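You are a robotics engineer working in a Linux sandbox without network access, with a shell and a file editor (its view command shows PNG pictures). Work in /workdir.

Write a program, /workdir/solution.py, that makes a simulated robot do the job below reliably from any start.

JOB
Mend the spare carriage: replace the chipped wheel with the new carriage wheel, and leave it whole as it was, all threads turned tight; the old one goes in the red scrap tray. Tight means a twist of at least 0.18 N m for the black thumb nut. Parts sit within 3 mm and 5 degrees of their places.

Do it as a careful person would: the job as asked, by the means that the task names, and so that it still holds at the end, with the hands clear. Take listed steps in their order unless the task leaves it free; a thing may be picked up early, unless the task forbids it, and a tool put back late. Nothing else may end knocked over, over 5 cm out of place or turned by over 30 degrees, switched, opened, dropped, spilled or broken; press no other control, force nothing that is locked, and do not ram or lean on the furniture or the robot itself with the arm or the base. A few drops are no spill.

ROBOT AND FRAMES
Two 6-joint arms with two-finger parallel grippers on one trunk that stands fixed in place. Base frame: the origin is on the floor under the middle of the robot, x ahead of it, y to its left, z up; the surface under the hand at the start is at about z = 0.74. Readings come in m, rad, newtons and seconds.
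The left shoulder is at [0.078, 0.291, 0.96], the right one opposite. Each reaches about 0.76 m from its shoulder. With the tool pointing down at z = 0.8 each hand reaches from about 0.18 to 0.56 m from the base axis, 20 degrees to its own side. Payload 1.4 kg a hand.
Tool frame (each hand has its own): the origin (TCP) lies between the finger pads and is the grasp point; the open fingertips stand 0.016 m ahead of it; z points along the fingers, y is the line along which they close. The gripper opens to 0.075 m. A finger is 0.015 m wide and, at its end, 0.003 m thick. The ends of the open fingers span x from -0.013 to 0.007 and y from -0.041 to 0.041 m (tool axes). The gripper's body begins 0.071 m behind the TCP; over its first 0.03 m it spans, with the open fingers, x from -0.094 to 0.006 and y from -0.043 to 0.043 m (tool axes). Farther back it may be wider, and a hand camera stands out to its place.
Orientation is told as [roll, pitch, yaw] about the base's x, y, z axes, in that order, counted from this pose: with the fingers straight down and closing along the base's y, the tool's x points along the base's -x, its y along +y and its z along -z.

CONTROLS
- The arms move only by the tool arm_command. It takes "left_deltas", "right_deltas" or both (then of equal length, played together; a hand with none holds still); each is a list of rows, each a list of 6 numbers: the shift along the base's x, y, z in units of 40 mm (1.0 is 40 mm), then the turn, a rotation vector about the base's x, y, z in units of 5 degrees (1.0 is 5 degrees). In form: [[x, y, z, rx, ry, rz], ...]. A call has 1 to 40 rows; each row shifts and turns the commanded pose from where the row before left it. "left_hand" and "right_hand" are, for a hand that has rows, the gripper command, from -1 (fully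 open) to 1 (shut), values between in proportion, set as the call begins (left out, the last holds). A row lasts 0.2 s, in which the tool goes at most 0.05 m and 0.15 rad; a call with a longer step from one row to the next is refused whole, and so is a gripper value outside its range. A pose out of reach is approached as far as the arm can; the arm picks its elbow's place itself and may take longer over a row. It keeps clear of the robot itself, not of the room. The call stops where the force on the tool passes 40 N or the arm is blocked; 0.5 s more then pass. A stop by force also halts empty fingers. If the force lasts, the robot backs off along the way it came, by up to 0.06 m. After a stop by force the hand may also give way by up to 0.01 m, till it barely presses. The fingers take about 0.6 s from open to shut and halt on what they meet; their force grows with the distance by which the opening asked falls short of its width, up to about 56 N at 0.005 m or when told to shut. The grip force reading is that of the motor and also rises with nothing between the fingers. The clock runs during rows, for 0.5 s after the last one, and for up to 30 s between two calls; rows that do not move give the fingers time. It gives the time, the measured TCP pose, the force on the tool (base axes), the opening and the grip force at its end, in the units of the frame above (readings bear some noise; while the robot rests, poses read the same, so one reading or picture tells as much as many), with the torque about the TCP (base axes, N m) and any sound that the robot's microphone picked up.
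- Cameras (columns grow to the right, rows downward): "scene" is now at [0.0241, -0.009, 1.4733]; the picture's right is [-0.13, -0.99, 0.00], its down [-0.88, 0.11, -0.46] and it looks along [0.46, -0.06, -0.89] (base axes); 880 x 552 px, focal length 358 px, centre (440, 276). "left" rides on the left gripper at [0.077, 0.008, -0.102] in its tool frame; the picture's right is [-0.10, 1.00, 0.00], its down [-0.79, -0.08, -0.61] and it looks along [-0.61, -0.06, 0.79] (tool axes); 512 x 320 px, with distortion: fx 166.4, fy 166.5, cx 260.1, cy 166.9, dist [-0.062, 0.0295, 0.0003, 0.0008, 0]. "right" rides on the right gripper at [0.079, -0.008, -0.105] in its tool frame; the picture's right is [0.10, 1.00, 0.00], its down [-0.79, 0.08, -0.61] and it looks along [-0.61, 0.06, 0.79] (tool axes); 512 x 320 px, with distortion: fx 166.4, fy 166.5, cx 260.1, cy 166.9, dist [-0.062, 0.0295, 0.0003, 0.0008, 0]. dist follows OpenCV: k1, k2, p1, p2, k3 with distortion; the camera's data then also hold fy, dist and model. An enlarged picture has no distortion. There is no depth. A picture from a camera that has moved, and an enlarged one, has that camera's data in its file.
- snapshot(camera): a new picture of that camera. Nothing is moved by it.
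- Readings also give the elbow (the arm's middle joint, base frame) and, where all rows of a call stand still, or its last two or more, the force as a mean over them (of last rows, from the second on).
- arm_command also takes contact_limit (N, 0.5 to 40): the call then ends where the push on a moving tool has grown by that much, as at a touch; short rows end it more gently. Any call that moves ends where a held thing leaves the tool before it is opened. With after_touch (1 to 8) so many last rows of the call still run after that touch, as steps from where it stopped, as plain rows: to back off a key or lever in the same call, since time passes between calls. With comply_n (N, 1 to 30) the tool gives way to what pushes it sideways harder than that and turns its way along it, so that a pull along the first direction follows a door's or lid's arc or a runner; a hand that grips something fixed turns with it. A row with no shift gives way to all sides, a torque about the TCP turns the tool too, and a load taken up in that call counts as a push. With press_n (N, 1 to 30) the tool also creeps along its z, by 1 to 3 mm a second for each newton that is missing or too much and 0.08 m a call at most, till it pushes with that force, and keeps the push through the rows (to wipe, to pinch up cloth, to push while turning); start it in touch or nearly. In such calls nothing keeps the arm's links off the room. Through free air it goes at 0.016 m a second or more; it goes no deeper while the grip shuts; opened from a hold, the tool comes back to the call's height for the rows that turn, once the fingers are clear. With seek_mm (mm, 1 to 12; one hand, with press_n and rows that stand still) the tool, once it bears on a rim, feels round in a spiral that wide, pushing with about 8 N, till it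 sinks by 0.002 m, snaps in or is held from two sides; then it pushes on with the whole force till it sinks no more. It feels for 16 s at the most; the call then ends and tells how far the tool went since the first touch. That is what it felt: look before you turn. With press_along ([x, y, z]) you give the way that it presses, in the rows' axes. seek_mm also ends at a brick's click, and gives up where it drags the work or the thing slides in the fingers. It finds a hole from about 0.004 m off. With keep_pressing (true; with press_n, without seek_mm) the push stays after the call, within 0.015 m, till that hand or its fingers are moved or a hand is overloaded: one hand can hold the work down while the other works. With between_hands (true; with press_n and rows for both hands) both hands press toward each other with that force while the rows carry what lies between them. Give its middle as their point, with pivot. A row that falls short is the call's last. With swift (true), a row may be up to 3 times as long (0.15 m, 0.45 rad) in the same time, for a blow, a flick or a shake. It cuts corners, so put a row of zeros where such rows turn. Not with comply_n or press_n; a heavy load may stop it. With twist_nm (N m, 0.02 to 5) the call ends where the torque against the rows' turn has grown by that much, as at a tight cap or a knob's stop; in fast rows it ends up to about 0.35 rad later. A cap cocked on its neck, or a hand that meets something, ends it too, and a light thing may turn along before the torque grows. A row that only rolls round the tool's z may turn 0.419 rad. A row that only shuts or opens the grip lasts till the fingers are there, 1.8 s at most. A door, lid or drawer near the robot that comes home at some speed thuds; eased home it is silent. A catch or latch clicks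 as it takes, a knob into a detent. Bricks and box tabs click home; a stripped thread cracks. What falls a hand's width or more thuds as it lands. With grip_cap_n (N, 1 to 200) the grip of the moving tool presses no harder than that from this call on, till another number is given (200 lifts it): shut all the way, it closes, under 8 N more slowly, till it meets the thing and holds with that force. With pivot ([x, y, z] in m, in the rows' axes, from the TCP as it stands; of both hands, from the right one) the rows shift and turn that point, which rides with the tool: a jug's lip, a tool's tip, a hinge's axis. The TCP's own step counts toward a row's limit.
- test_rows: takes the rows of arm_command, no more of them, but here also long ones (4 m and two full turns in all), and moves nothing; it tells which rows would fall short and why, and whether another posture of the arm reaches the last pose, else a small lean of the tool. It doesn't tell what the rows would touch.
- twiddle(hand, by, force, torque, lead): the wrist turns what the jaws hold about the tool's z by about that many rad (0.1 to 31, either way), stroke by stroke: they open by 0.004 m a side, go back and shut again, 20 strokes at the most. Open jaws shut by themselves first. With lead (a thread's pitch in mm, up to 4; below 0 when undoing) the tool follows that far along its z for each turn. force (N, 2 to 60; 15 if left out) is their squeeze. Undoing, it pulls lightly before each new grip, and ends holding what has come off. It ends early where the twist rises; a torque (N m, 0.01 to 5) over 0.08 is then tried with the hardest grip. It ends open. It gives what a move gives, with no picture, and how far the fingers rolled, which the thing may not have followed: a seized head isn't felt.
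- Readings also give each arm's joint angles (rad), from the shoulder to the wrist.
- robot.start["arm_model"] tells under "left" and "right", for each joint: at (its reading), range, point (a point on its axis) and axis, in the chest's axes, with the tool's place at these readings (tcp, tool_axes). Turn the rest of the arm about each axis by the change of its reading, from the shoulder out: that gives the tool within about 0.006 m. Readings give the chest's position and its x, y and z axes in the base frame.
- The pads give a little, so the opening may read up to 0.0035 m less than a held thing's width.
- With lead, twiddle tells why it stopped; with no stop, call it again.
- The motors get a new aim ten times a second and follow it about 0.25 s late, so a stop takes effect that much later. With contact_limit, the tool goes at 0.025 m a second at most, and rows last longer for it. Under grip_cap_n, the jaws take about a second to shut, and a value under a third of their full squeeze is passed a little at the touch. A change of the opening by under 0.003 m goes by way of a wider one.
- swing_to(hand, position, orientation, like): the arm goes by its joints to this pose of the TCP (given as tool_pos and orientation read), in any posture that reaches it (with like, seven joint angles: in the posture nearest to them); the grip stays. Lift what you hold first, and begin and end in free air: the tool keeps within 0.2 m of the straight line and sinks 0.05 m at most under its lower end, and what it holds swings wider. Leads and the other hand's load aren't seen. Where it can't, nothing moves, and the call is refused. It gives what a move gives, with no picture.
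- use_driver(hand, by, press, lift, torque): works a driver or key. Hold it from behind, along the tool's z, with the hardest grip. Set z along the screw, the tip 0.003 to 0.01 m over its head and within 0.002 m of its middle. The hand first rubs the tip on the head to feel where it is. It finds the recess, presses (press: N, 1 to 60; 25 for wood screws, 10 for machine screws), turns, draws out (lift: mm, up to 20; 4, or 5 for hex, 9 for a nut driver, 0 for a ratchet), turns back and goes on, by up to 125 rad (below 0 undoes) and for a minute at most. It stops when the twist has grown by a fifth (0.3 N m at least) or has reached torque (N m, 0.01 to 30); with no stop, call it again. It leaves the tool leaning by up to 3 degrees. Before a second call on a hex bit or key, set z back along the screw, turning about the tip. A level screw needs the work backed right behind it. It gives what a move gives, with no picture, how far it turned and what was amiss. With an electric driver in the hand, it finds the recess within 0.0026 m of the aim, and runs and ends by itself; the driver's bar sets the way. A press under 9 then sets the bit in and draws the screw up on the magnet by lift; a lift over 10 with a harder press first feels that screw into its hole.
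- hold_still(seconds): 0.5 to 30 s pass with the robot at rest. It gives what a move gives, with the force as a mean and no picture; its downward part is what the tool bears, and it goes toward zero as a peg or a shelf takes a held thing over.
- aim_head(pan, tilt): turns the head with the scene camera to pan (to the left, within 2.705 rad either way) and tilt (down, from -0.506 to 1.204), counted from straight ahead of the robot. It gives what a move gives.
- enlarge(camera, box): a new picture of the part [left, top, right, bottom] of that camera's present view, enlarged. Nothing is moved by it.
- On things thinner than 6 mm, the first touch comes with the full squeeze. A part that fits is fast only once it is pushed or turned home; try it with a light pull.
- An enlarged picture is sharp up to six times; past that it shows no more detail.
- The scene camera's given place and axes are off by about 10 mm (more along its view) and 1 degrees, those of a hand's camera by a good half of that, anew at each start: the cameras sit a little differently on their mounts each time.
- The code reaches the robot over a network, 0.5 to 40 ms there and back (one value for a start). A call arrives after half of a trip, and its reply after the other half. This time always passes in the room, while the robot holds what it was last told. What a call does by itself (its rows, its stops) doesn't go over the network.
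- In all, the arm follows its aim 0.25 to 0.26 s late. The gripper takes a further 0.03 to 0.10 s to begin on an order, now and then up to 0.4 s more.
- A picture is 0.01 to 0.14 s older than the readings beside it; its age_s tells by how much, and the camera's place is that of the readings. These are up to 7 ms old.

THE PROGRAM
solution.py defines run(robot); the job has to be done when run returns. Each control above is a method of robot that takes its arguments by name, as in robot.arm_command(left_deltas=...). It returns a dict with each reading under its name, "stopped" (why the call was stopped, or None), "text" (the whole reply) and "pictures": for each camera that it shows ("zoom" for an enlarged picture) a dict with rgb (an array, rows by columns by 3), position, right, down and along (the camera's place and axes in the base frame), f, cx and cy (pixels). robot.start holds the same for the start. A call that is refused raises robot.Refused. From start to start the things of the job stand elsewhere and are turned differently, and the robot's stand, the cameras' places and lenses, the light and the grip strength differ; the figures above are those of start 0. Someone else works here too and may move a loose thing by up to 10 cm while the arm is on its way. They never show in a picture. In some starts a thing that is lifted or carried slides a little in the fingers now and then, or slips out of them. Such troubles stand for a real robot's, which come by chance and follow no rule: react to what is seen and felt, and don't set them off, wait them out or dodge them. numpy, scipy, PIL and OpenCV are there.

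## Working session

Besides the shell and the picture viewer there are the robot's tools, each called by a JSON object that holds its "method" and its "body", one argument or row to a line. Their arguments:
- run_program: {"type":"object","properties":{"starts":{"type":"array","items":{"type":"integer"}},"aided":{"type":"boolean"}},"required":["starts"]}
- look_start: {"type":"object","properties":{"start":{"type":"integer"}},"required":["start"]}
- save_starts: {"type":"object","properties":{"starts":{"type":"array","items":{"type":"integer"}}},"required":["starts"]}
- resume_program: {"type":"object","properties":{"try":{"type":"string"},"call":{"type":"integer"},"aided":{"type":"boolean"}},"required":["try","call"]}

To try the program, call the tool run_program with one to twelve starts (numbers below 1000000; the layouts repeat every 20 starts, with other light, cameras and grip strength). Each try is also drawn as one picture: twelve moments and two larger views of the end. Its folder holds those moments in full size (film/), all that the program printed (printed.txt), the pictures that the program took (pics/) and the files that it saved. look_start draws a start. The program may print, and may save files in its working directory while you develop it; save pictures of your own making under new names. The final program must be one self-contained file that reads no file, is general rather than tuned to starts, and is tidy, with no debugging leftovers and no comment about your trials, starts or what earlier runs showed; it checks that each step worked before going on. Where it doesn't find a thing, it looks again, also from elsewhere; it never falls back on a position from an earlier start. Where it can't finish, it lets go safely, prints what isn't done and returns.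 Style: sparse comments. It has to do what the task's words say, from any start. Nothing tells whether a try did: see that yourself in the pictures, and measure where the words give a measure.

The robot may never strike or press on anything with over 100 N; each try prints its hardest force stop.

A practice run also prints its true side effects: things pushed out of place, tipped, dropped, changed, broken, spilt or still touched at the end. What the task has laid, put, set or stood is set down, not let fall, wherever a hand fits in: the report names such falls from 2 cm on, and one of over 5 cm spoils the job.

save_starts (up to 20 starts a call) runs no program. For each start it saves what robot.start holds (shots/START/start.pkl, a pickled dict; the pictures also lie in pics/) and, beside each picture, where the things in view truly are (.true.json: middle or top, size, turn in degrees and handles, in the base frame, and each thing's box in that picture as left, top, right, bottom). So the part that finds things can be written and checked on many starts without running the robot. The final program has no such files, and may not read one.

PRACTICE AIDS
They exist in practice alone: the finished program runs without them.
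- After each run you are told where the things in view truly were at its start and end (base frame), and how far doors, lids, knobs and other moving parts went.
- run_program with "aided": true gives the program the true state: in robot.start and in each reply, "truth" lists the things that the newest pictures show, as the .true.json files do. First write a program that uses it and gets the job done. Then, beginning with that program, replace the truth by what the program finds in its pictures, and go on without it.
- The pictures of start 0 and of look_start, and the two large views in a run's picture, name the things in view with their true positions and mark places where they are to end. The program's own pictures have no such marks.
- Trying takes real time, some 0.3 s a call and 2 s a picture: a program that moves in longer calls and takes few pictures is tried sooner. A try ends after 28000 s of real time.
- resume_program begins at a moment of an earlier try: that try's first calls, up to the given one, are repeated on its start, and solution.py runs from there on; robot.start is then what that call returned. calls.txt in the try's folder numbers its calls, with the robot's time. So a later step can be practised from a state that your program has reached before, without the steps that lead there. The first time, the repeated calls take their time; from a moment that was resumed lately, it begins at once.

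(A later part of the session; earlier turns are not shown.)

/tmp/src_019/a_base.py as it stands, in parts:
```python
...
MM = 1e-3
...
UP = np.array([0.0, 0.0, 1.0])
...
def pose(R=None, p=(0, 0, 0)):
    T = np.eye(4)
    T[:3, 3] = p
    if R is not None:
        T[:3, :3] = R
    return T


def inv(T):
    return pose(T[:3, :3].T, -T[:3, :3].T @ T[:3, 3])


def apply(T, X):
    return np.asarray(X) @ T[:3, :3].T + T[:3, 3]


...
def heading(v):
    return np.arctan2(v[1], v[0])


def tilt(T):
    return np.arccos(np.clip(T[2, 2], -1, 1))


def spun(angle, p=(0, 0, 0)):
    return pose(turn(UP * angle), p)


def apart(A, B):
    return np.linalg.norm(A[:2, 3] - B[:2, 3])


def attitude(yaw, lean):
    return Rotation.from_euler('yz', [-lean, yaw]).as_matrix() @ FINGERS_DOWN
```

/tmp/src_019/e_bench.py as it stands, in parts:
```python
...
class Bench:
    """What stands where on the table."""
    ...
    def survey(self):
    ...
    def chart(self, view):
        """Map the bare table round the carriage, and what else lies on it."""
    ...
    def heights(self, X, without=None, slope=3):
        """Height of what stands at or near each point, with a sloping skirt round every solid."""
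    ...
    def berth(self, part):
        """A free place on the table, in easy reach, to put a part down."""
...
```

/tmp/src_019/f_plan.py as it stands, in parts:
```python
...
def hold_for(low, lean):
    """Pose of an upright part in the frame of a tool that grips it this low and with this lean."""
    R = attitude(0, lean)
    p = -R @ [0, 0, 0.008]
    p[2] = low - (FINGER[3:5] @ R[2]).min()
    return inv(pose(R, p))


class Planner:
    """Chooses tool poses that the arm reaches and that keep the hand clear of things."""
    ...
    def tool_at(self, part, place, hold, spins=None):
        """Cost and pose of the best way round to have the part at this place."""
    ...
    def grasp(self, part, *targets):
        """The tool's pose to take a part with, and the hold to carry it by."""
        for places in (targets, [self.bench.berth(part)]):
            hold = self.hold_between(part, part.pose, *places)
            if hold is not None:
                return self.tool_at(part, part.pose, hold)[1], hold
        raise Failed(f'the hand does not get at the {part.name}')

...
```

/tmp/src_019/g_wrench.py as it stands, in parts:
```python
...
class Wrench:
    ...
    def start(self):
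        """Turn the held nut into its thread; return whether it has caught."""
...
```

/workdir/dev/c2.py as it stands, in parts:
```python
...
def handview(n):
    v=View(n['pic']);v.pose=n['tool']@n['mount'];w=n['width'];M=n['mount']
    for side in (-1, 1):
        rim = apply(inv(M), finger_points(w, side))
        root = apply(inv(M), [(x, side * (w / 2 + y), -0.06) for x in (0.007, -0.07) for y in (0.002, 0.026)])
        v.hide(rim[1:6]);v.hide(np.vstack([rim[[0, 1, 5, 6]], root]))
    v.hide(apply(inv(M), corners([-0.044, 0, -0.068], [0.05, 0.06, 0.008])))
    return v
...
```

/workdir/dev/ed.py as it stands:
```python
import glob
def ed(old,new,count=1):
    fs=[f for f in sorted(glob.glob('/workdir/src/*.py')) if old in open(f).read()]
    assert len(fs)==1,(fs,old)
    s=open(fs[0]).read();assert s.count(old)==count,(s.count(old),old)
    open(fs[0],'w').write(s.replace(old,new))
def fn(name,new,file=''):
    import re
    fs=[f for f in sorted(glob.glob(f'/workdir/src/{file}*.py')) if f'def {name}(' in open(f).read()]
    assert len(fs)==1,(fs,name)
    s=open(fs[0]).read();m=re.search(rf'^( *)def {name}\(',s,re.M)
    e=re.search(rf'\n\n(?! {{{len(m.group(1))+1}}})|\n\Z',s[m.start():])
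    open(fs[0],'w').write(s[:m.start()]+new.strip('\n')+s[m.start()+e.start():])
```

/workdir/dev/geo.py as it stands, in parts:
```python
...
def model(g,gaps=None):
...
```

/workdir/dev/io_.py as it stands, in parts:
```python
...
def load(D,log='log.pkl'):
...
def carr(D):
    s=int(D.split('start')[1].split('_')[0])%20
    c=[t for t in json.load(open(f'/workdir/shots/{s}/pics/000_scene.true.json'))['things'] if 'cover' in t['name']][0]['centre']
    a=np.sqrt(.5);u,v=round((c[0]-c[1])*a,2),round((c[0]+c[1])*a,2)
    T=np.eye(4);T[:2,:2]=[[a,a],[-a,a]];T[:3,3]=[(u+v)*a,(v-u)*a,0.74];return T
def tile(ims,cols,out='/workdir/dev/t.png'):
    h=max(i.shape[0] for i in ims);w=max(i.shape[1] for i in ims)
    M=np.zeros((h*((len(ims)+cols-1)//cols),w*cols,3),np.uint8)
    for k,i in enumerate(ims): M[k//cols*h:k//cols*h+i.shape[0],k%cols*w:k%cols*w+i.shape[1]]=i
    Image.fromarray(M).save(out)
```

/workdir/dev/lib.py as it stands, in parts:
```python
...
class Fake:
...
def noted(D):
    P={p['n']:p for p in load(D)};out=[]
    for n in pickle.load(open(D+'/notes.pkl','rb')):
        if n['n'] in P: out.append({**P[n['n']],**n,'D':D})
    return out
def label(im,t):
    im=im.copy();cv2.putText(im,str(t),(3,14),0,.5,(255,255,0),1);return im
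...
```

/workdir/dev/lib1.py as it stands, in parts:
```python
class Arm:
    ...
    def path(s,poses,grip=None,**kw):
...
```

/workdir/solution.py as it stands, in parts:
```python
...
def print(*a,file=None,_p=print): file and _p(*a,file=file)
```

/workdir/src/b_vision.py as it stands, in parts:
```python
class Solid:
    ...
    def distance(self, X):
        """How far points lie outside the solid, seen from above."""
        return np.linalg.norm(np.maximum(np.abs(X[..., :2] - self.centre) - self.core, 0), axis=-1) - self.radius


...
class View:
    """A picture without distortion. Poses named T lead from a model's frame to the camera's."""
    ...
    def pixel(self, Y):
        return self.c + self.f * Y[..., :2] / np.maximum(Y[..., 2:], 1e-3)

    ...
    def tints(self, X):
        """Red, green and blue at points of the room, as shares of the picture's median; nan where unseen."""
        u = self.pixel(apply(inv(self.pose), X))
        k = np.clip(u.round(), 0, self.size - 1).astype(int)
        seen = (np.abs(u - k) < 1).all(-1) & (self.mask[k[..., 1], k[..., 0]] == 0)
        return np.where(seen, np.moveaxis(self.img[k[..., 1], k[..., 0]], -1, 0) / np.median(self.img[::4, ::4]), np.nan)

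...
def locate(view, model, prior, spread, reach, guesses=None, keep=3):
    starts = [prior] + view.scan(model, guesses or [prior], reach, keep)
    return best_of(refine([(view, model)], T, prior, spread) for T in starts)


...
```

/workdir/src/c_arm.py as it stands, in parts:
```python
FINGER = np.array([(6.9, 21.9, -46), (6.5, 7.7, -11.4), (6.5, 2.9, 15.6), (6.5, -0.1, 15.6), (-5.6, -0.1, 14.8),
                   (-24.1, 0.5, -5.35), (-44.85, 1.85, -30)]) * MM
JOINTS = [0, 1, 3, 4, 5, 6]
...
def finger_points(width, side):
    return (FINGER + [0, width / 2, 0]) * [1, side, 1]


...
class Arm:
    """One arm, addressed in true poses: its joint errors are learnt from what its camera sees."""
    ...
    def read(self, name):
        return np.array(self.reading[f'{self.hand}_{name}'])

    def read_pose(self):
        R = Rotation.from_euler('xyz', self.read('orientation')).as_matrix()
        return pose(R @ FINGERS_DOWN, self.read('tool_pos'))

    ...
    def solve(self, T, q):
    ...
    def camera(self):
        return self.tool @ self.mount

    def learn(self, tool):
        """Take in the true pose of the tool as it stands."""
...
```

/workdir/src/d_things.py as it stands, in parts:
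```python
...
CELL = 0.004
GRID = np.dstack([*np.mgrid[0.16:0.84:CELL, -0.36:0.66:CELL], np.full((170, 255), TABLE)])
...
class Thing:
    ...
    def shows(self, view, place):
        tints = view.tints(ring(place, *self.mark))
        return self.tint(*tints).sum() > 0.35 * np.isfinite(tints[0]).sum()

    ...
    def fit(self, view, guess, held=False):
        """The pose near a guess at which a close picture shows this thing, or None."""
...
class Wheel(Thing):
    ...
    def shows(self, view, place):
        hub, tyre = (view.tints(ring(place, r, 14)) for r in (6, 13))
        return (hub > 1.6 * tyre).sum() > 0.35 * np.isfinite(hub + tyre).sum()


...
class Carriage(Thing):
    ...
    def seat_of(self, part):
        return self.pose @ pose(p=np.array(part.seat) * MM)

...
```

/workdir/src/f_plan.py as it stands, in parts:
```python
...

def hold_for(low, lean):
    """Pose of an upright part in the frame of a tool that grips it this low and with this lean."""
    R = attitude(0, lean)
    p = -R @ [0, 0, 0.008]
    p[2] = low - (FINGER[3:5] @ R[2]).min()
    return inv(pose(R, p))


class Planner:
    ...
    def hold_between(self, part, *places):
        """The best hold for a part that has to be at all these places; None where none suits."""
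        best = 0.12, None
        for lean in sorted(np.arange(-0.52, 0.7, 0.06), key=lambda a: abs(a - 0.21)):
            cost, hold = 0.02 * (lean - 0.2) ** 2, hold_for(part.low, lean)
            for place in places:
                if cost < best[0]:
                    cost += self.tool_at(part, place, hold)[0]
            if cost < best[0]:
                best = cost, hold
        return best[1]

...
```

```bash
cd /workdir && cat dev/wrap.py | head -60; cat dev/c3.py | head -30; cat dev/c13.py | head -20
```

```text
import pickle as _pk, time as _tm
np.set_printoptions(precision=1,suppress=True,linewidth=200)
class _Log:
    def __init__(s,r):
        s._r=r;s.start=r.start;s.Refused=r.Refused;s.log=[];s.n=0;s.last=r.start;s.truth=r.start.get('truth',[])
        _pk.dump(dict(r.start),open('start.pkl','wb'))
    def __getattr__(s,name):
        def f(**kw):
            r=getattr(s._r,name)(**kw);s.n+=1
            if 'left_tool_pos' in r:s.last=r
            s.truth=r.get('truth',[])
            e={k:v for k,v in r.items() if k in('text','truth','stopped')}
            e['pictures']={c:{k:v for k,v in p.items() if k!='rgb'} for c,p in r['pictures'].items()}
            s.log.append((s.n,name,kw,e,{k:v for k,v in s.last.items() if k not in('pictures','text','truth')}))
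            ex=[x for x in r['text'].split('\n') if not x.startswith(('left_','right_','time','chest','head','left joints','right joints','taken','stops so far')) and 'times; it has' not in x]
            if ex or r['stopped']: dbg('   TEXT',name,ex,r['stopped'])
            return r
        return f
_R=None
def dbg(*a):
    with open('out.txt','a') as f: print(f"[{_R.n} {_R.last['time']:.0f}s]",*a,file=f)
def tru(name,place,C):
    key={'new wheel':'carriage wheel'}.get(name,name);h={'thumb nut':.0083,'collar':.0045,'cover plate':.015,'scrap tray':.015}.get(name,.007)
    T=[t for t in _R.truth if key in t['name'] and 'centre' in t]
    c=[t for t in _R.start.get('truth',[]) if 'cover' in t['name']]
    if not T or not c: return None
    c=c[0]['centre'];a=np.sqrt(.5);u,v=round((c[0]-c[1])*a,2),round((c[0]+c[1])*a,2)
    p=apply(spun(-np.pi/4,[(u+v)*a,(v-u)*a,.74])@inv(C)@place,UP*h)
    t=min(T,key=lambda t:np.linalg.norm(p-t['centre']))
    return f"{((p-t['centre'])*1000).round(1)} tilt {t['tilt']}"
_N=[]
def note(tag,A,bench=None,**k):
    if bench: k['B']=dict(C=bench.carriage.pose,tray=bench.tray.pose,parts=[(p.name,p.pose,p.seated,p.seat) for p in bench.carriage.parts])
    if tag=='fit': return _N[-1].update(k)
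    _N.append(dict(n=_R.n,tag=tag,tool=A.tool,mount=A.mount,width=A.width,hand=A.hand,**k))
_run=run
def run(robot):
    global _R
    _R=_Log(robot)
    try: _run(_R)
    except Exception:
        import traceback;dbg(traceback.format_exc());raise
    finally: _pk.dump(_R.log,open('log.pkl','wb'));_pk.dump(_N,open('notes.pkl','wb'))
exec(open('/workdir/dev/c2.py').read().split("if __name__")[0])
import re
H={'thumb nut':.0083,'collar':.0045,'cover plate':.015,'scrap tray':.015}
CL={'thumb nut':Nut,'collar':Collar,'cover plate':Cover,'scrap tray':Tray,'new wheel':Wheel,'chipped wheel':ChippedWheel}
def cases(D):
    if not os.path.exists(D+'/notes.pkl'): return []
    N={n['n']:n for n in noted(D)};out=[]
    L=open(D+'/out.txt').read().split('\n')
    looks={int(l.split()[0][1:]):np.array(l.split('look')[1].split('[')[1].strip(' ]').split(),float)/1000 for l in L if '  look ' in l}
    C=[n['C'] for n in N.values() if 'C' in n][0]
    for l in L:
        m=re.search(r'\[(\d+) .*  fit ([a-z ]+) ([\d.]+)',l)
        if not m or int(m[1]) not in N: continue
        k,name=int(m[1]),m[2];n=N[k];v=View(n['pic']);v.pose=n['tool']@n['mount']
        if n['tag']=='held': g=n['tool']@n['hold']
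        elif name=='scrap tray': g=n['tray']
        else: g=min((p[1] for p in n['parts'] if p[0]==name),key=lambda T:np.linalg.norm(v.pixel(apply(inv(v.pose),T[:3,3]))-v.size/2))
        cam=None
        if k+1 in looks: cam=moved(n['tool'],looks[k+1][:3],looks[k+1][3:])@n['mount']
        elif k-1 in looks: cam=v.pose
        T=[t for t in n['truth'] or [] if {'new wheel':'carriage wheel'}.get(name,name) in t['name'] and 'centre' in t]
        tr=[apply(inv(cam if cam is not None else v.pose)@C@inv(carr(D)),t['centre']) for t in T]
        out.append(dict(n=n,name=name,g=g,tr=tr,exact=cam is not None,q=float(m[3]),id=(D.split('/')[-1],k)))
    return out
if __name__=='__main__':
    A=[]
    for D in sorted(glob.glob('/workdir/runs/01[0-9]_*')):
        try: A+=cases(D)
        except Exception as e: print(D,repr(e))
    pickle.dump(A,open('/tmp/cases.pkl','wb'))
exec(open('dev/lib.py').read())
def benches():
    seen={}
    for D in sorted(glob.glob('runs/009_*')+glob.glob('runs/01[0-36-9]_*')+glob.glob('runs/0[2-9]*')): seen[lay(D)]=D
    for s,D in sorted(seen.items()):
        f=f'/tmp/scene_{os.path.basename(D)}.pkl'
        if not os.path.exists(f): pickle.dump([p for p in load(D) if p['cam']=='scene' and p['name']=='enlarge'][0],open(f,'wb'))
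        p=pickle.load(open(f,'rb'))
        v=View(p['pic']);R=Fake(D);A=Arm(R,'left');B=Bench(R,A);B.views=lambda:iter([v]);B.survey()
        yield s,D,v,A,B
if __name__=='__main__':
  ims=[]
  for s,D,v,A,B in benches():
    im=np.nan_to_num(np.dstack(v.tints(GRID)))*120;im[...,1]+=40*(B.room>0);im=np.clip(im,0,255).astype(np.uint8).copy();c=B.carriage
    for part in c.nuts+c.collars+[c.cover]:
        b=B.berth(part);part.pose=b;part.seated=False
        im[part.model[0].distance(apply(inv(b),GRID))<0]=(255,255,0)
    t=truth0(D,'leaflet')
    if t:
        Lf=c.pose@inv(carr(D))@spun(np.radians(t[0]['yaw']),t[0]['centre'])
```

```bash
cd /workdir && cat > dev/c25.py <<'E'
exec(open('dev/c3.py').read().split("\nif __name")[0])
def state(D,k):
    D='runs/'+D;p=[p for p in load(D) if p['cam']=='scene' and p['name']=='enlarge'][0]
    v=View(p['pic']);R=Fake(D);A=Arm(R,'left');B=Bench(R,A);B.views=lambda:iter([v]);B.survey()
    N={n['n']:n for n in noted(D)};n=N[k];LG={l[0]:l for l in pickle.load(open(D+'/log.pkl','rb'))}
    def at(k):
        A.reading=LG[k][4];A.q=A.aim=A.solve(A.read_pose(),A.read('joint angles')[JOINTS])
    A.mount=n['mount']
    for j in [j for j in N if 16<j<k][::6]+[k]: at(j);A.learn(N[j]['tool'])
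    B.carriage.pose=n['C'];B.tray.pose=n['tray']
    for part,(nm,ps,s) in zip(B.carriage.parts,n['parts']): part.pose,part.seated=ps,s
    return A,B,Planner(A,B),at,N
E
cat > dev/t1.py <<'E'
exec(open('dev/c25.py').read())
A,B,P,at,N=state('019_start36',381);C=B.carriage.pose
col=[c for c in B.carriage.collars if apart(c.pose,C)<.13][0];print(apply(inv(C),col.pose[:3,3])*1000)
g,h=P.grasp(col,B.carriage.seat_of(col));print(P.tool_at(col,col.pose,h)[0],np.arctan2(-h[0,2],-h[2,2]))
for k in (345,356,366,377,387,398,409):
    at(k);T=inv(C)@A.tool;print(k,round(np.pi-tilt(T),2),round(heading(-T[:,0]),2),*[apply(T,finger_points(A.width,s)[[3,0]]).round(3).ravel()*1000 for s in (1,-1)],(A.camera[2,3]-.74)*1000//1)
E
python3 dev/t1.py
```

```text
[-105.78  -32.17   -1.84]
0.022677864326003837 0.26
345 0.27 0.05 [-110.  -13.   14. -127.    9.   73.] [-108.  -51.   14. -123.  -74.   73.] 112.0
356 0.58 0.06 [-107.  -13.    9. -142.    9.   60.] [-105.  -51.   10. -138.  -74.   62.] 68.0
366 0.33 -0.19 [-105.  -13.   14. -120.   12.   72.] [-112.  -51.   13. -136.  -69.   71.] 105.0
377 0.63 -0.18 [-104.  -14.    9. -136.   15.   59.] [-111.  -52.    9. -151.  -66.   59.] 61.0
387 0.37 0.29 [-116.  -15.   13. -144.   -0.   70.] [-105.  -52.   13. -120.  -79.   70.] 98.0
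398 0.44 -0.42 [-104.  -14.   12. -119.   18.   68.] [-119.  -48.   13. -152.  -57.   69.] 90.0
409 0.32 0.54 [-119.  -18.   16. -147.   -8.   74.] [ -99.  -50.   16. -105.  -79.   74.] 108.0
```

```bash
cd /workdir && cat > dev/t2.py <<'E'
exec(open('dev/ed.py').read())
fn('hold_for','''def hold_for(low, lean, back=0.0):
    """Pose of an upright part in the frame of a tool that grips it this low, with this lean and so far back."""
    R = attitude(0, lean)
    p = -R @ [0, 0, 0.008] - [back, 0, 0]
    p[2] = low - (FINGER[3:5] @ R[2]).min()
    return inv(pose(R, p))
''')
ed("""        for lean in sorted(np.arange(-0.52, 0.7, 0.06), key=lambda a: abs(a - 0.21)):
            cost, hold = 0.02 * (lean - 0.2) ** 2, hold_for(part.low, lean)
""","""        for back, lean in product((0, 0.0045), sorted(np.arange(-0.52, 0.7, 0.06), key=lambda a: abs(a - 0.21))):
            cost, hold = 0.02 * (lean - 0.2) ** 2 + back, hold_for(part.low, lean, back)
""")
E
python3 dev/t2.py; cat > dev/t1.py <<'E'
exec(open('dev/c25.py').read())
A,B,P,at,N=state('019_start36',381);C=B.carriage.pose
col=[c for c in B.carriage.collars if apart(c.pose,C)<.13][0];col.pose[2,3]=.74
for back in (0,.0045):
    print([(round(l,1),round(P.tool_at(col,col.pose,hold_for(col.low,l,back))[0]*1000),round(P.tool_at(col,B.carriage.seat_of(col),hold_for(col.low,l,back))[0]*1000)) for l in np.arange(.2,.71,.1)])
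g,h=P.grasp(col,B.carriage.seat_of(col));print(P.tool_at(col,col.pose,h)[0],np.arctan2(-h[0,2],-h[2,2]),inv(h)[:3,3]*1000)
E
python3 dev/t1.py | sed 's/np.float64//g'; timeout 550 python3 dev/c16.py 0 | cut -c1-150
```

```text
[((0.2), 18, 3), ((0.3), 19, 0), ((0.4), 20, 0), ((0.5), 18, 0), ((0.6), 17, 0), ((0.7), 19, 0)]
[((0.2), 1, 2), ((0.3), 0, 0), ((0.4), 0, 0), ((0.5), 0, 0), ((0.6), 7, 0), ((0.7), 6, 0)]
5.76e-05 0.26 [-6.56  0.   18.75]
0 sw1.5 .20 0 0 sw1.5 .20 0 -.8/0 | fall 9 tilt 28 lean .68 bend .83 j6 -.7[0 0] | new .32 0 0 t 2
1 sw1.5 .44 0 0 sw1.0 .26 0 -.8/0 | fall 12 tilt 44 lean .68 bend .82 j6 1.7[0 0] | new .26 0 0 t 3
2 sw1.5 .32 0 0 sw1.5 .20 0 -.8/0 | fall 1 tilt 3 lean .26 bend 1.09 j6 -.0[0 0] | new .20 0 0 t 2
3 sw1.5 .32 0 0 sw1.5 .20 0 -.8/0 | fall 11 tilt 40 lean .62 bend 1.15 j6 1.7[0 0] | new .20 0 0 t 3
4 sw1.5 .20 0 0 sw1.5 .20 0 -.8/0 | fall 6 tilt 19 lean .62 bend 1.08 j6 -.3[0 0] | new .14 0 .7/1 t 2
5 sw1.5 .38 0 0 sw1.1 .20 0 -.6/0 | fall 10 tilt 36 lean .92 bend .75 j6 -.4[-12  17] | new .32 0 0 t 2
6 sw1.5 .32 0 0 sw1.5 .20 0 -.8/0 | fall 11 tilt 42 lean .92 bend .82 j6 -.4[-12   0] | new .20 0 0 t 2
7 sw1.5 .20 0 0 sw1.5 .20 0 -.8/0 | fall 10 tilt 35 lean .80 bend 1.15 j6 -.4[0 0] | new .20 0 .7/1 t 3
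8 sw1.5 .26 0 0 sw1.5 .20 0 -.8/0 | fall 11 tilt 43 lean .68 bend 1.06 j6 -1.7[0 0] | new .20 0 0 t 2
9 sw1.5 .38 0 0 sw1.1 .20 0 -.7/0 | fall 5 tilt 17 lean .50 bend 1.09 j6 -.0[0 0] | new .20 0 .7/1 t 2
10 sw1.5 .26 0 0 sw1.5 .20 0 -.9/0 | fall 11 tilt 41 lean .62 bend 1.14 j6 -1.7[0 0] | new .26 0 0 t 3
11 sw1.5 .38 0 0 sw1.1 .20 0 -.8/0 | fall 12 tilt 46 lean .68 bend .94 j6 1.8[0 0] | new .32 0 0 t 2
12 sw1.5 .32 0 0 sw1.5 .20 0 -.8/0 | fall 12 tilt 45 lean .92 bend .79 j6 -.7[0 0] | new .20 0 0 t 2
13 sw1.5 .38 0 0 sw1.1 .20 0 -.8/0 | fall 13 tilt 46 lean .74 bend .83 j6 -1.8[0 0] | new .20 0 .7/1 t 2
14 sw1.5 .38 0 0 sw1.1 .20 0 -.8/0 | fall 13 tilt 46 lean .74 bend .87 j6 -1.8[0 0] | new .32 0 .7/1 t 2
15 sw1.5 .20 0 0 sw1.5 .62 4 17 | fall 2 tilt 6 lean .26 bend 1.11 j6 .3[0 0] | new -.04 5 1.0/1 t 2
16 sw1.5 .26 0 0 sw1.5 .20 0 -.8/0 | fall 11 tilt 39 lean .86 bend .98 j6 -.3[0 0] | new .20 0 0 t 2
17 sw1.5 .44 0 0 sw1.0 .26 0 -.8/0 | fall 12 tilt 39 lean .86 bend .77 j6 -.3[-24 -17] | new .20 0 0 t 2
18 sw1.5 .26 0 0 sw1.5 .20 0 -.7/0 | fall 11 tilt 42 lean .92 bend .75 j6 -.3[-12   0] | new .20 -.7/1 0 t 2
19 sw1.5 .20 0 0 sw1.5 .20 0 -.7/0 | fall 8 tilt 24 lean .62 bend 1.00 j6 -.7[-12   0] | new .32 0 0 t 2
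```

View /workdir/dev/t0.png

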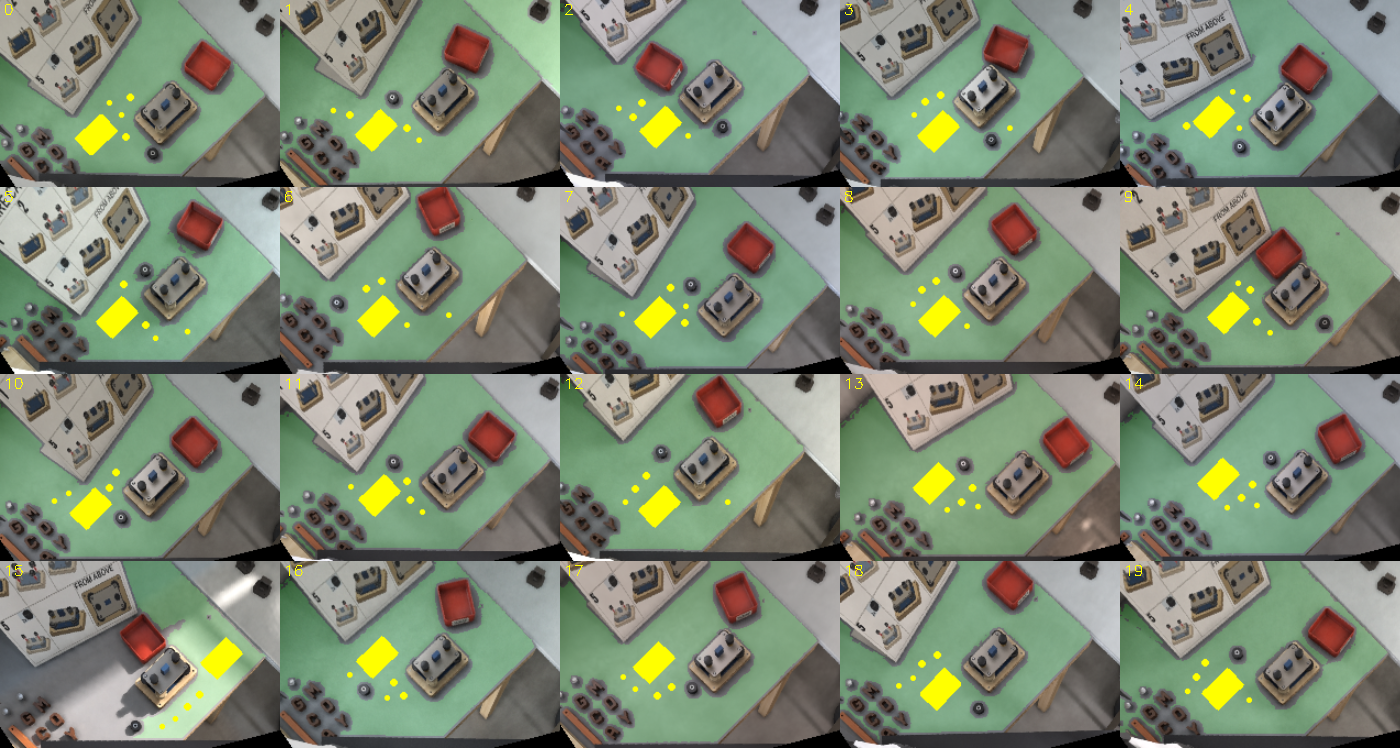

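View /workdir/runs/019_start35/film/09_548s.png

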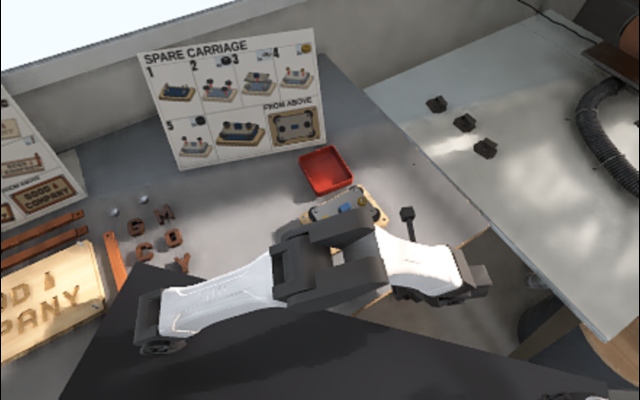

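{"method": "save_starts", "body": {
  "starts": [900,901,902,903,904,905,906,907,908,909,910,911,912,913,914,915,935,955,975,995]
}}

```text
shots/900: start.pkl, pics/000_scene.true.json, pics/000_right.true.json, pics/000_left.true.json
shots/901: start.pkl, pics/000_scene.true.json, pics/000_right.true.json, pics/000_left.true.json
shots/902: start.pkl, pics/000_scene.true.json, pics/000_right.true.json, pics/000_left.true.json
shots/903: start.pkl, pics/000_scene.true.json, pics/000_right.true.json, pics/000_left.true.json
shots/904: start.pkl, pics/000_scene.true.json, pics/000_right.true.json, pics/000_left.true.json
shots/905: start.pkl, pics/000_scene.true.json, pics/000_right.true.json, pics/000_left.true.json
shots/906: start.pkl, pics/000_scene.true.json, pics/000_right.true.json, pics/000_left.true.json
shots/907: start.pkl, pics/000_scene.true.json, pics/000_right.true.json, pics/000_left.true.json
shots/908: start.pkl, pics/000_scene.true.json, pics/000_right.true.json, pics/000_left.true.json
shots/909: start.pkl, pics/000_scene.true.json, pics/000_right.true.json, pics/000_left.true.json
shots/910: start.pkl, pics/000_scene.true.json, pics/000_right.true.json, pics/000_left.true.json
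shots/911: start.pkl, pics/000_scene.true.json, pics/000_right.true.json, pics/000_left.true.json
shots/912: start.pkl, pics/000_scene.true.json, pics/000_right.true.json, pics/000_left.true.json
shots/913: start.pkl, pics/000_scene.true.json, pics/000_right.true.json, pics/000_left.true.json
shots/914: start.pkl, pics/000_scene.true.json, pics/000_right.true.json, pics/000_left.true.json
shots/915: start.pkl, pics/000_scene.true.json, pics/000_right.true.json, pics/000_left.true.json
shots/935: start.pkl, pics/000_scene.true.json, pics/000_right.true.json, pics/000_left.true.json
shots/955: start.pkl, pics/000_scene.true.json, pics/000_right.true.json, pics/000_left.true.json
shots/975: start.pkl, pics/000_scene.true.json, pics/000_right.true.json, pics/000_left.true.json
shots/995: start.pkl, pics/000_scene.true.json, pics/000_right.true.json, pics/000_left.true.json
```

```bash
cd /workdir && ls shots | tr '\n' ' '; cat > dev/t1.py <<'E'
exec(open('dev/lib.py').read())
ims=[]
for s in sorted(map(int,os.listdir('shots'))):
    if s<900: continue
    im=pickle.load(open(f'shots/{s}/start.pkl','rb'))['pictures']['scene']['rgb']
    ims.append(label(cv2.resize(im[60:460,100:740],None,fx=.42,fy=.42,interpolation=cv2.INTER_AREA),str(s)))
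tile(ims,5)
E
python3 dev/t1.py
```

```text
0 1 10 11 12 13 14 15 16 17 18 19 2 3 4 5 6 7 8 9 900 901 902 903 904 905 906 907 908 909 910 911 912 913 914 915 935 955 975 995 
```

View /workdir/dev/t.png

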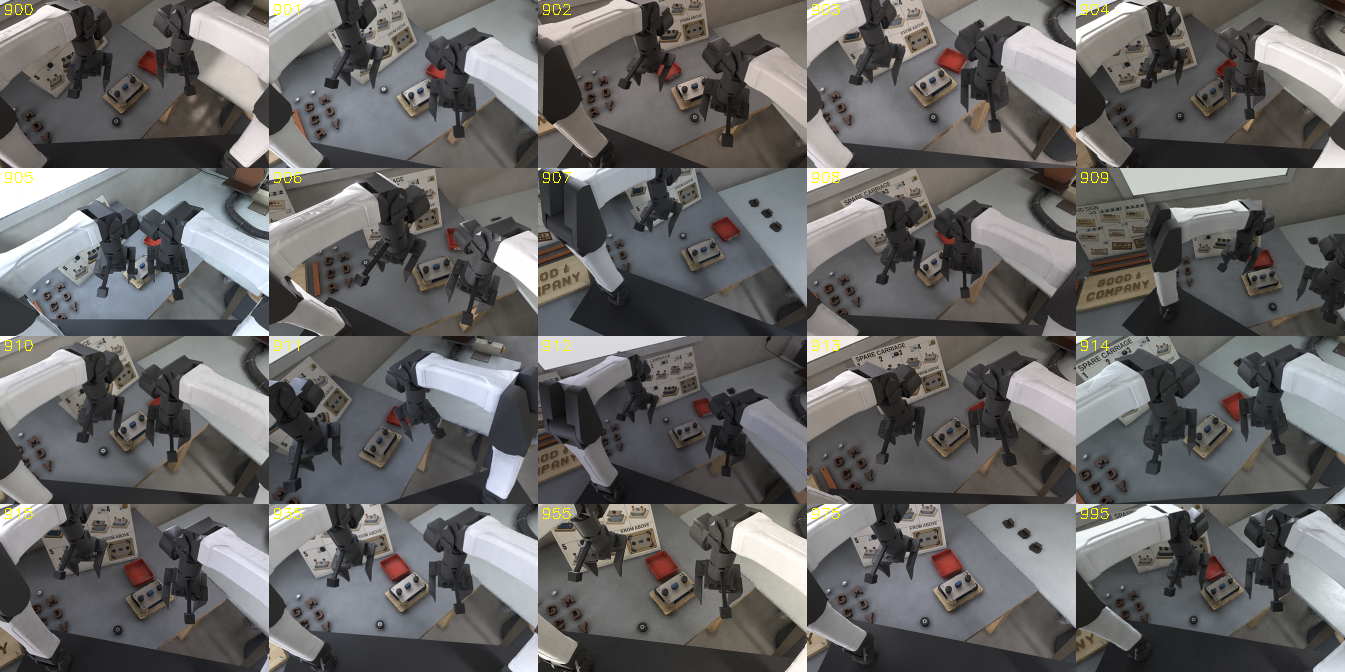

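```bash
cd /workdir && cat > dev/c26.py <<'E'
exec(open('dev/lib.py').read())
def allbenches(only=None):
    seen={}
    for D in sorted(glob.glob('runs/009_*')+glob.glob('runs/01[0-36-9]_*')+glob.glob('runs/0[2-9]*')):
        if os.path.exists(D+'/log.pkl'): seen[int(D.split('start')[1])]=D
    for s,D in sorted(seen.items()):
        if only and s not in only: continue
        f=f'/tmp/scene_{os.path.basename(D)}.pkl'
        if not os.path.exists(f): pickle.dump([p for p in load(D) if p['cam']=='scene' and p['name']=='enlarge'][0],open(f,'wb'))
        p=pickle.load(open(f,'rb'))
        v=View(p['pic']);R=Fake(D);A=Arm(R,'left');B=Bench(R,A);B.views=lambda:iter([v]);B.survey()
        yield s,D,v,A,B
E
cat > dev/t1.py <<'E'
exec(open('dev/c26.py').read())
ims=[]
for s,D,v,A,B in allbenches([35,21,33,20]):
    shades = cv2.GaussianBlur(np.log(np.dstack(v.tints(GRID)) + 0.1), (0, 0), 0.7)
    g=cv2.morphologyEx(np.nan_to_num(shades), cv2.MORPH_GRADIENT, np.ones((3, 3))).max(2)
    L=np.log(v.img+.1*np.median(v.img));d=np.abs(cv2.GaussianBlur(L,(0,0),.7)-cv2.GaussianBlur(L,(0,0),2.2)).max(2)
    d=cv2.dilate(d,np.ones((5,5)));u=v.pixel(apply(inv(v.pose),GRID)).astype(np.float32);d=cv2.remap(d,u[...,0],u[...,1],0,borderValue=1)
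    for m,t in((g,.11),(d,.03)):
        im=cv2.applyColorMap(np.clip(m/t*85,0,255).astype(np.uint8),cv2.COLORMAP_JET)[::-1,::-1,::-1]
        ims.append(label(cv2.resize(im,None,fx=1.4,fy=1.4),s))
tile(ims,4)
E
python3 dev/t1.py
```

```text
(no output)
```

View /workdir/dev/t.png

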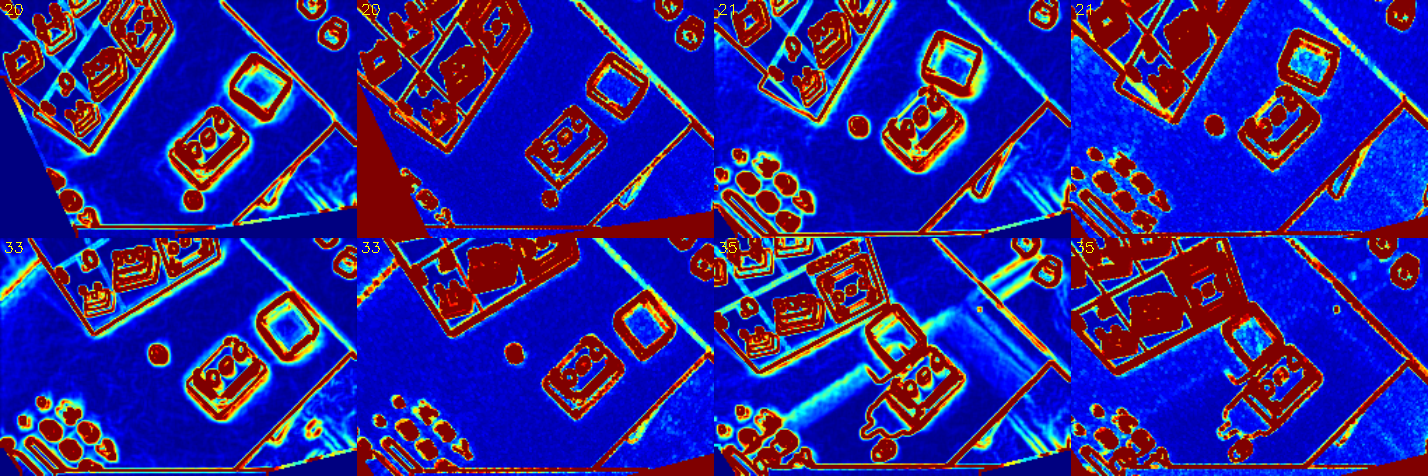

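```bash
cd /workdir && cat > dev/t2.py <<'E'
exec(open('dev/ed.py').read())
fn('tints','''    def tints(self, X, img=None):
        """Red, green and blue at points of the room, as shares of the picture's median; nan where unseen."""
        img = self.img / np.median(self.img[::4, ::4]) if img is None else img
        u = self.pixel(apply(inv(self.pose), X))
        k = np.clip(u.round(), 0, self.size - 1).astype(int)
        seen = (np.abs(u - k) < 1).all(-1) & (self.mask[k[..., 1], k[..., 0]] == 0)
        return np.where(seen, np.moveaxis(img[k[..., 1], k[..., 0]], -1, 0), np.nan)
''')
fn('chart','''    def chart(self, view):
        """Map the bare table round the carriage, and what else lies on it."""
        shades = cv2.GaussianBlur(np.log(np.dstack(view.tints(GRID)) + 0.1), (0, 0), 0.7)
        steep = cv2.morphologyEx(np.nan_to_num(shades), cv2.MORPH_GRADIENT, np.ones((3, 3))).max(2) > 0.11
        fine, coarse = (cv2.GaussianBlur(np.log(view.img + 0.1 * np.median(view.img)), (0, 0), s) for s in (0.7, 2.2))
        sharp = view.tints(GRID, cv2.dilate(np.abs(fine - coarse), np.ones((5, 5)))).max(0) > 0.028
        plain = ~(steep & sharp) & np.isfinite(shades[..., 0])
        count, patches = cv2.connectedComponents(plain.astype(np.uint8), connectivity=4)
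        off = [thing.model[0].distance(apply(inv(thing.pose), GRID))
               for thing in (self.carriage, self.spare, self.tray) if thing.pose is not None]
        shares = np.bincount(patches[plain & (np.abs(off[0] - 0.03) < 0.018)], minlength=count)
        bare = (shares > 0.12 * shares.sum())[patches]
        self.room = cv2.distanceTransform(bare.astype(np.uint8), cv2.DIST_L2, 5) * CELL
        self.clutter = cv2.distanceTransform((~bare & (np.min(off, 0) > 0.025)).astype(np.uint8), cv2.DIST_L2, 5) * CELL
''')
E
python3 dev/t2.py; cat > dev/c27.py <<'E'
exec(open('dev/c26.py').read())
ims=[]
for s,D,v,A,B in allbenches(range(int(sys.argv[1]),int(sys.argv[2]))):
    im=np.nan_to_num(np.dstack(v.tints(GRID)))*110;im[...,1]+=60*(B.room>0);im=np.clip(im,0,255).astype(np.uint8).copy();c=B.carriage
    for part in c.nuts+c.collars+[c.cover]:
        b=B.berth(part);part.pose=b;part.seated=False
        im[part.model[0].distance(apply(inv(b),GRID))<0]=(255,255,0)
    ims.append(label(cv2.resize(im[::-1,::-1],None,fx=.78,fy=.78,interpolation=cv2.INTER_AREA),s))
tile(ims,7)
E
python3 dev/c27.py 0 40
```

```text
(no output)
```

View /workdir/dev/t.png

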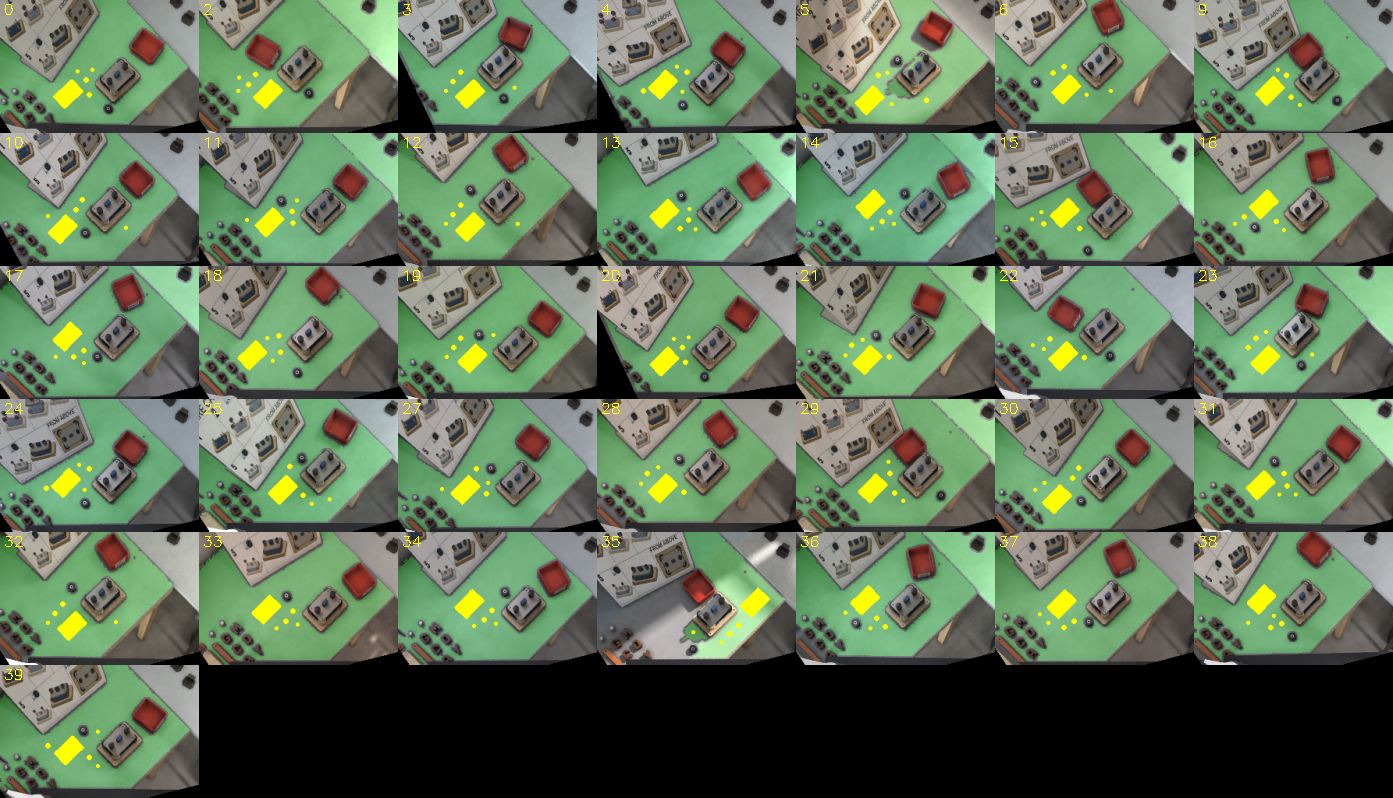

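```bash
cd /workdir && cat > dev/t2.py <<'E'
exec(open('dev/ed.py').read())
ed("""        shares = np.bincount(patches[plain & (np.abs(off[0] - 0.03) < 0.018)], minlength=count)
        bare = (shares > 0.12 * shares.sum())[patches]
""","""        beside = patches[plain & (np.abs(off[0] - 0.03) < 0.018)]
        bare = (np.bincount(beside, minlength=count) > 25)[patches]
""")
fn('spot','''    def blobs(self, view, ground):
        """Points of the ground over which a wide picture shows a patch of this thing's tint."""
        mask = self.tint(*view.tints(ground + UP * self.mark[1] * MM)).astype(np.float32)
        size = max(self.mark[0], 7) * MM / CELL
        score = cv2.GaussianBlur(mask, (0, 0), 0.8 * size) - cv2.GaussianBlur(mask, (0, 0), 2 * size)
        peaks = (score == cv2.dilate(score, np.ones((7, 7)))) & (score > max(0.08, 0.25 * score.max()))
        return ground[peaks][np.argsort(-score[peaks])][:60 if self.round else 8]

    def spot(self, view, ground=GRID, spread=(0.02, 0.02, 0.004, 0.005, 0.005, 1), least=0.5):
        """Places where a wide picture shows such a thing, with their quality, the best first."""
        found = []
        for p in self.blobs(view, ground):
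            guesses = [inv(view.pose) @ spun(a, p) for a in self.turns]
            reach = view.f * (0.012 + 2 * spread[2]) / guesses[0][2, 3]
            T, quality = locate(view, self.model, guesses[0], spread, reach, guesses)
            if quality > least and self.shows(view, view.pose @ T):
                found.append((view.pose @ T, quality))
        return sorted(found, key=lambda fit: -fit[1])
''')
E
python3 dev/t2.py; cat > dev/t1.py <<'E'
exec(open('dev/c25.py').read())
import time
ims=[]
for D,k0,k1 in(('019_start29',248,330),('019_start22',213,300)):
    A,B,P,at,N=state(D,k0);C=B.carriage.pose;cv=B.carriage.cover
    ks=[k for k in N if k0<=k<=k1 and 'guess' not in N[k] and 'guess' not in N.get(k+1,{})];print(ks)
    for k in ks[:3]:
        n=N[k];v=handview(n);t=[t for t in n['truth'] if 'cover' in t['name']][0];p=apply(C@inv(carr('runs/'+D)),t['centre'])
        g=np.dstack([GRID[..., :2], B.heights(GRID, cv, 1000)]);im=v.rgb.copy()
        bl=cv.blobs(v,GRID+UP*.01);print(k,((bl[:4]+UP*.0288-p)*1000).round().tolist())
        for i,b in enumerate(bl): cv2.putText(im,str(i),tuple(int(a) for a in v.pixel(apply(inv(v.pose),b+UP*.0288))),0,.5,(0,255,0),1)
        ims.append(label(im,k))
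tile(ims,3)
E
python3 dev/t1.py
```

```text
[259, 281, 301]
259 [[216.0, 59.0, 2.0], [-8.0, 7.0, 2.0], [-20.0, -153.0, 2.0], [20.0, -101.0, 2.0]]
281 [[0.0, 3.0, 2.0], [-68.0, -73.0, 2.0], [-8.0, -141.0, 2.0], [24.0, -93.0, 2.0]]
301 [[92.0, 227.0, 2.0], [-56.0, -65.0, 2.0], [100.0, 195.0, 2.0], [-64.0, -125.0, 2.0]]
[224, 244]
224 [[2.0, -1.0, 1.0], [-98.0, -37.0, 1.0], [254.0, 191.0, 1.0], [262.0, 163.0, 1.0]]
244 [[2.0, 3.0, 1.0], [-94.0, -33.0, 1.0], [-34.0, -109.0, 1.0], [-14.0, -77.0, 1.0]]
```

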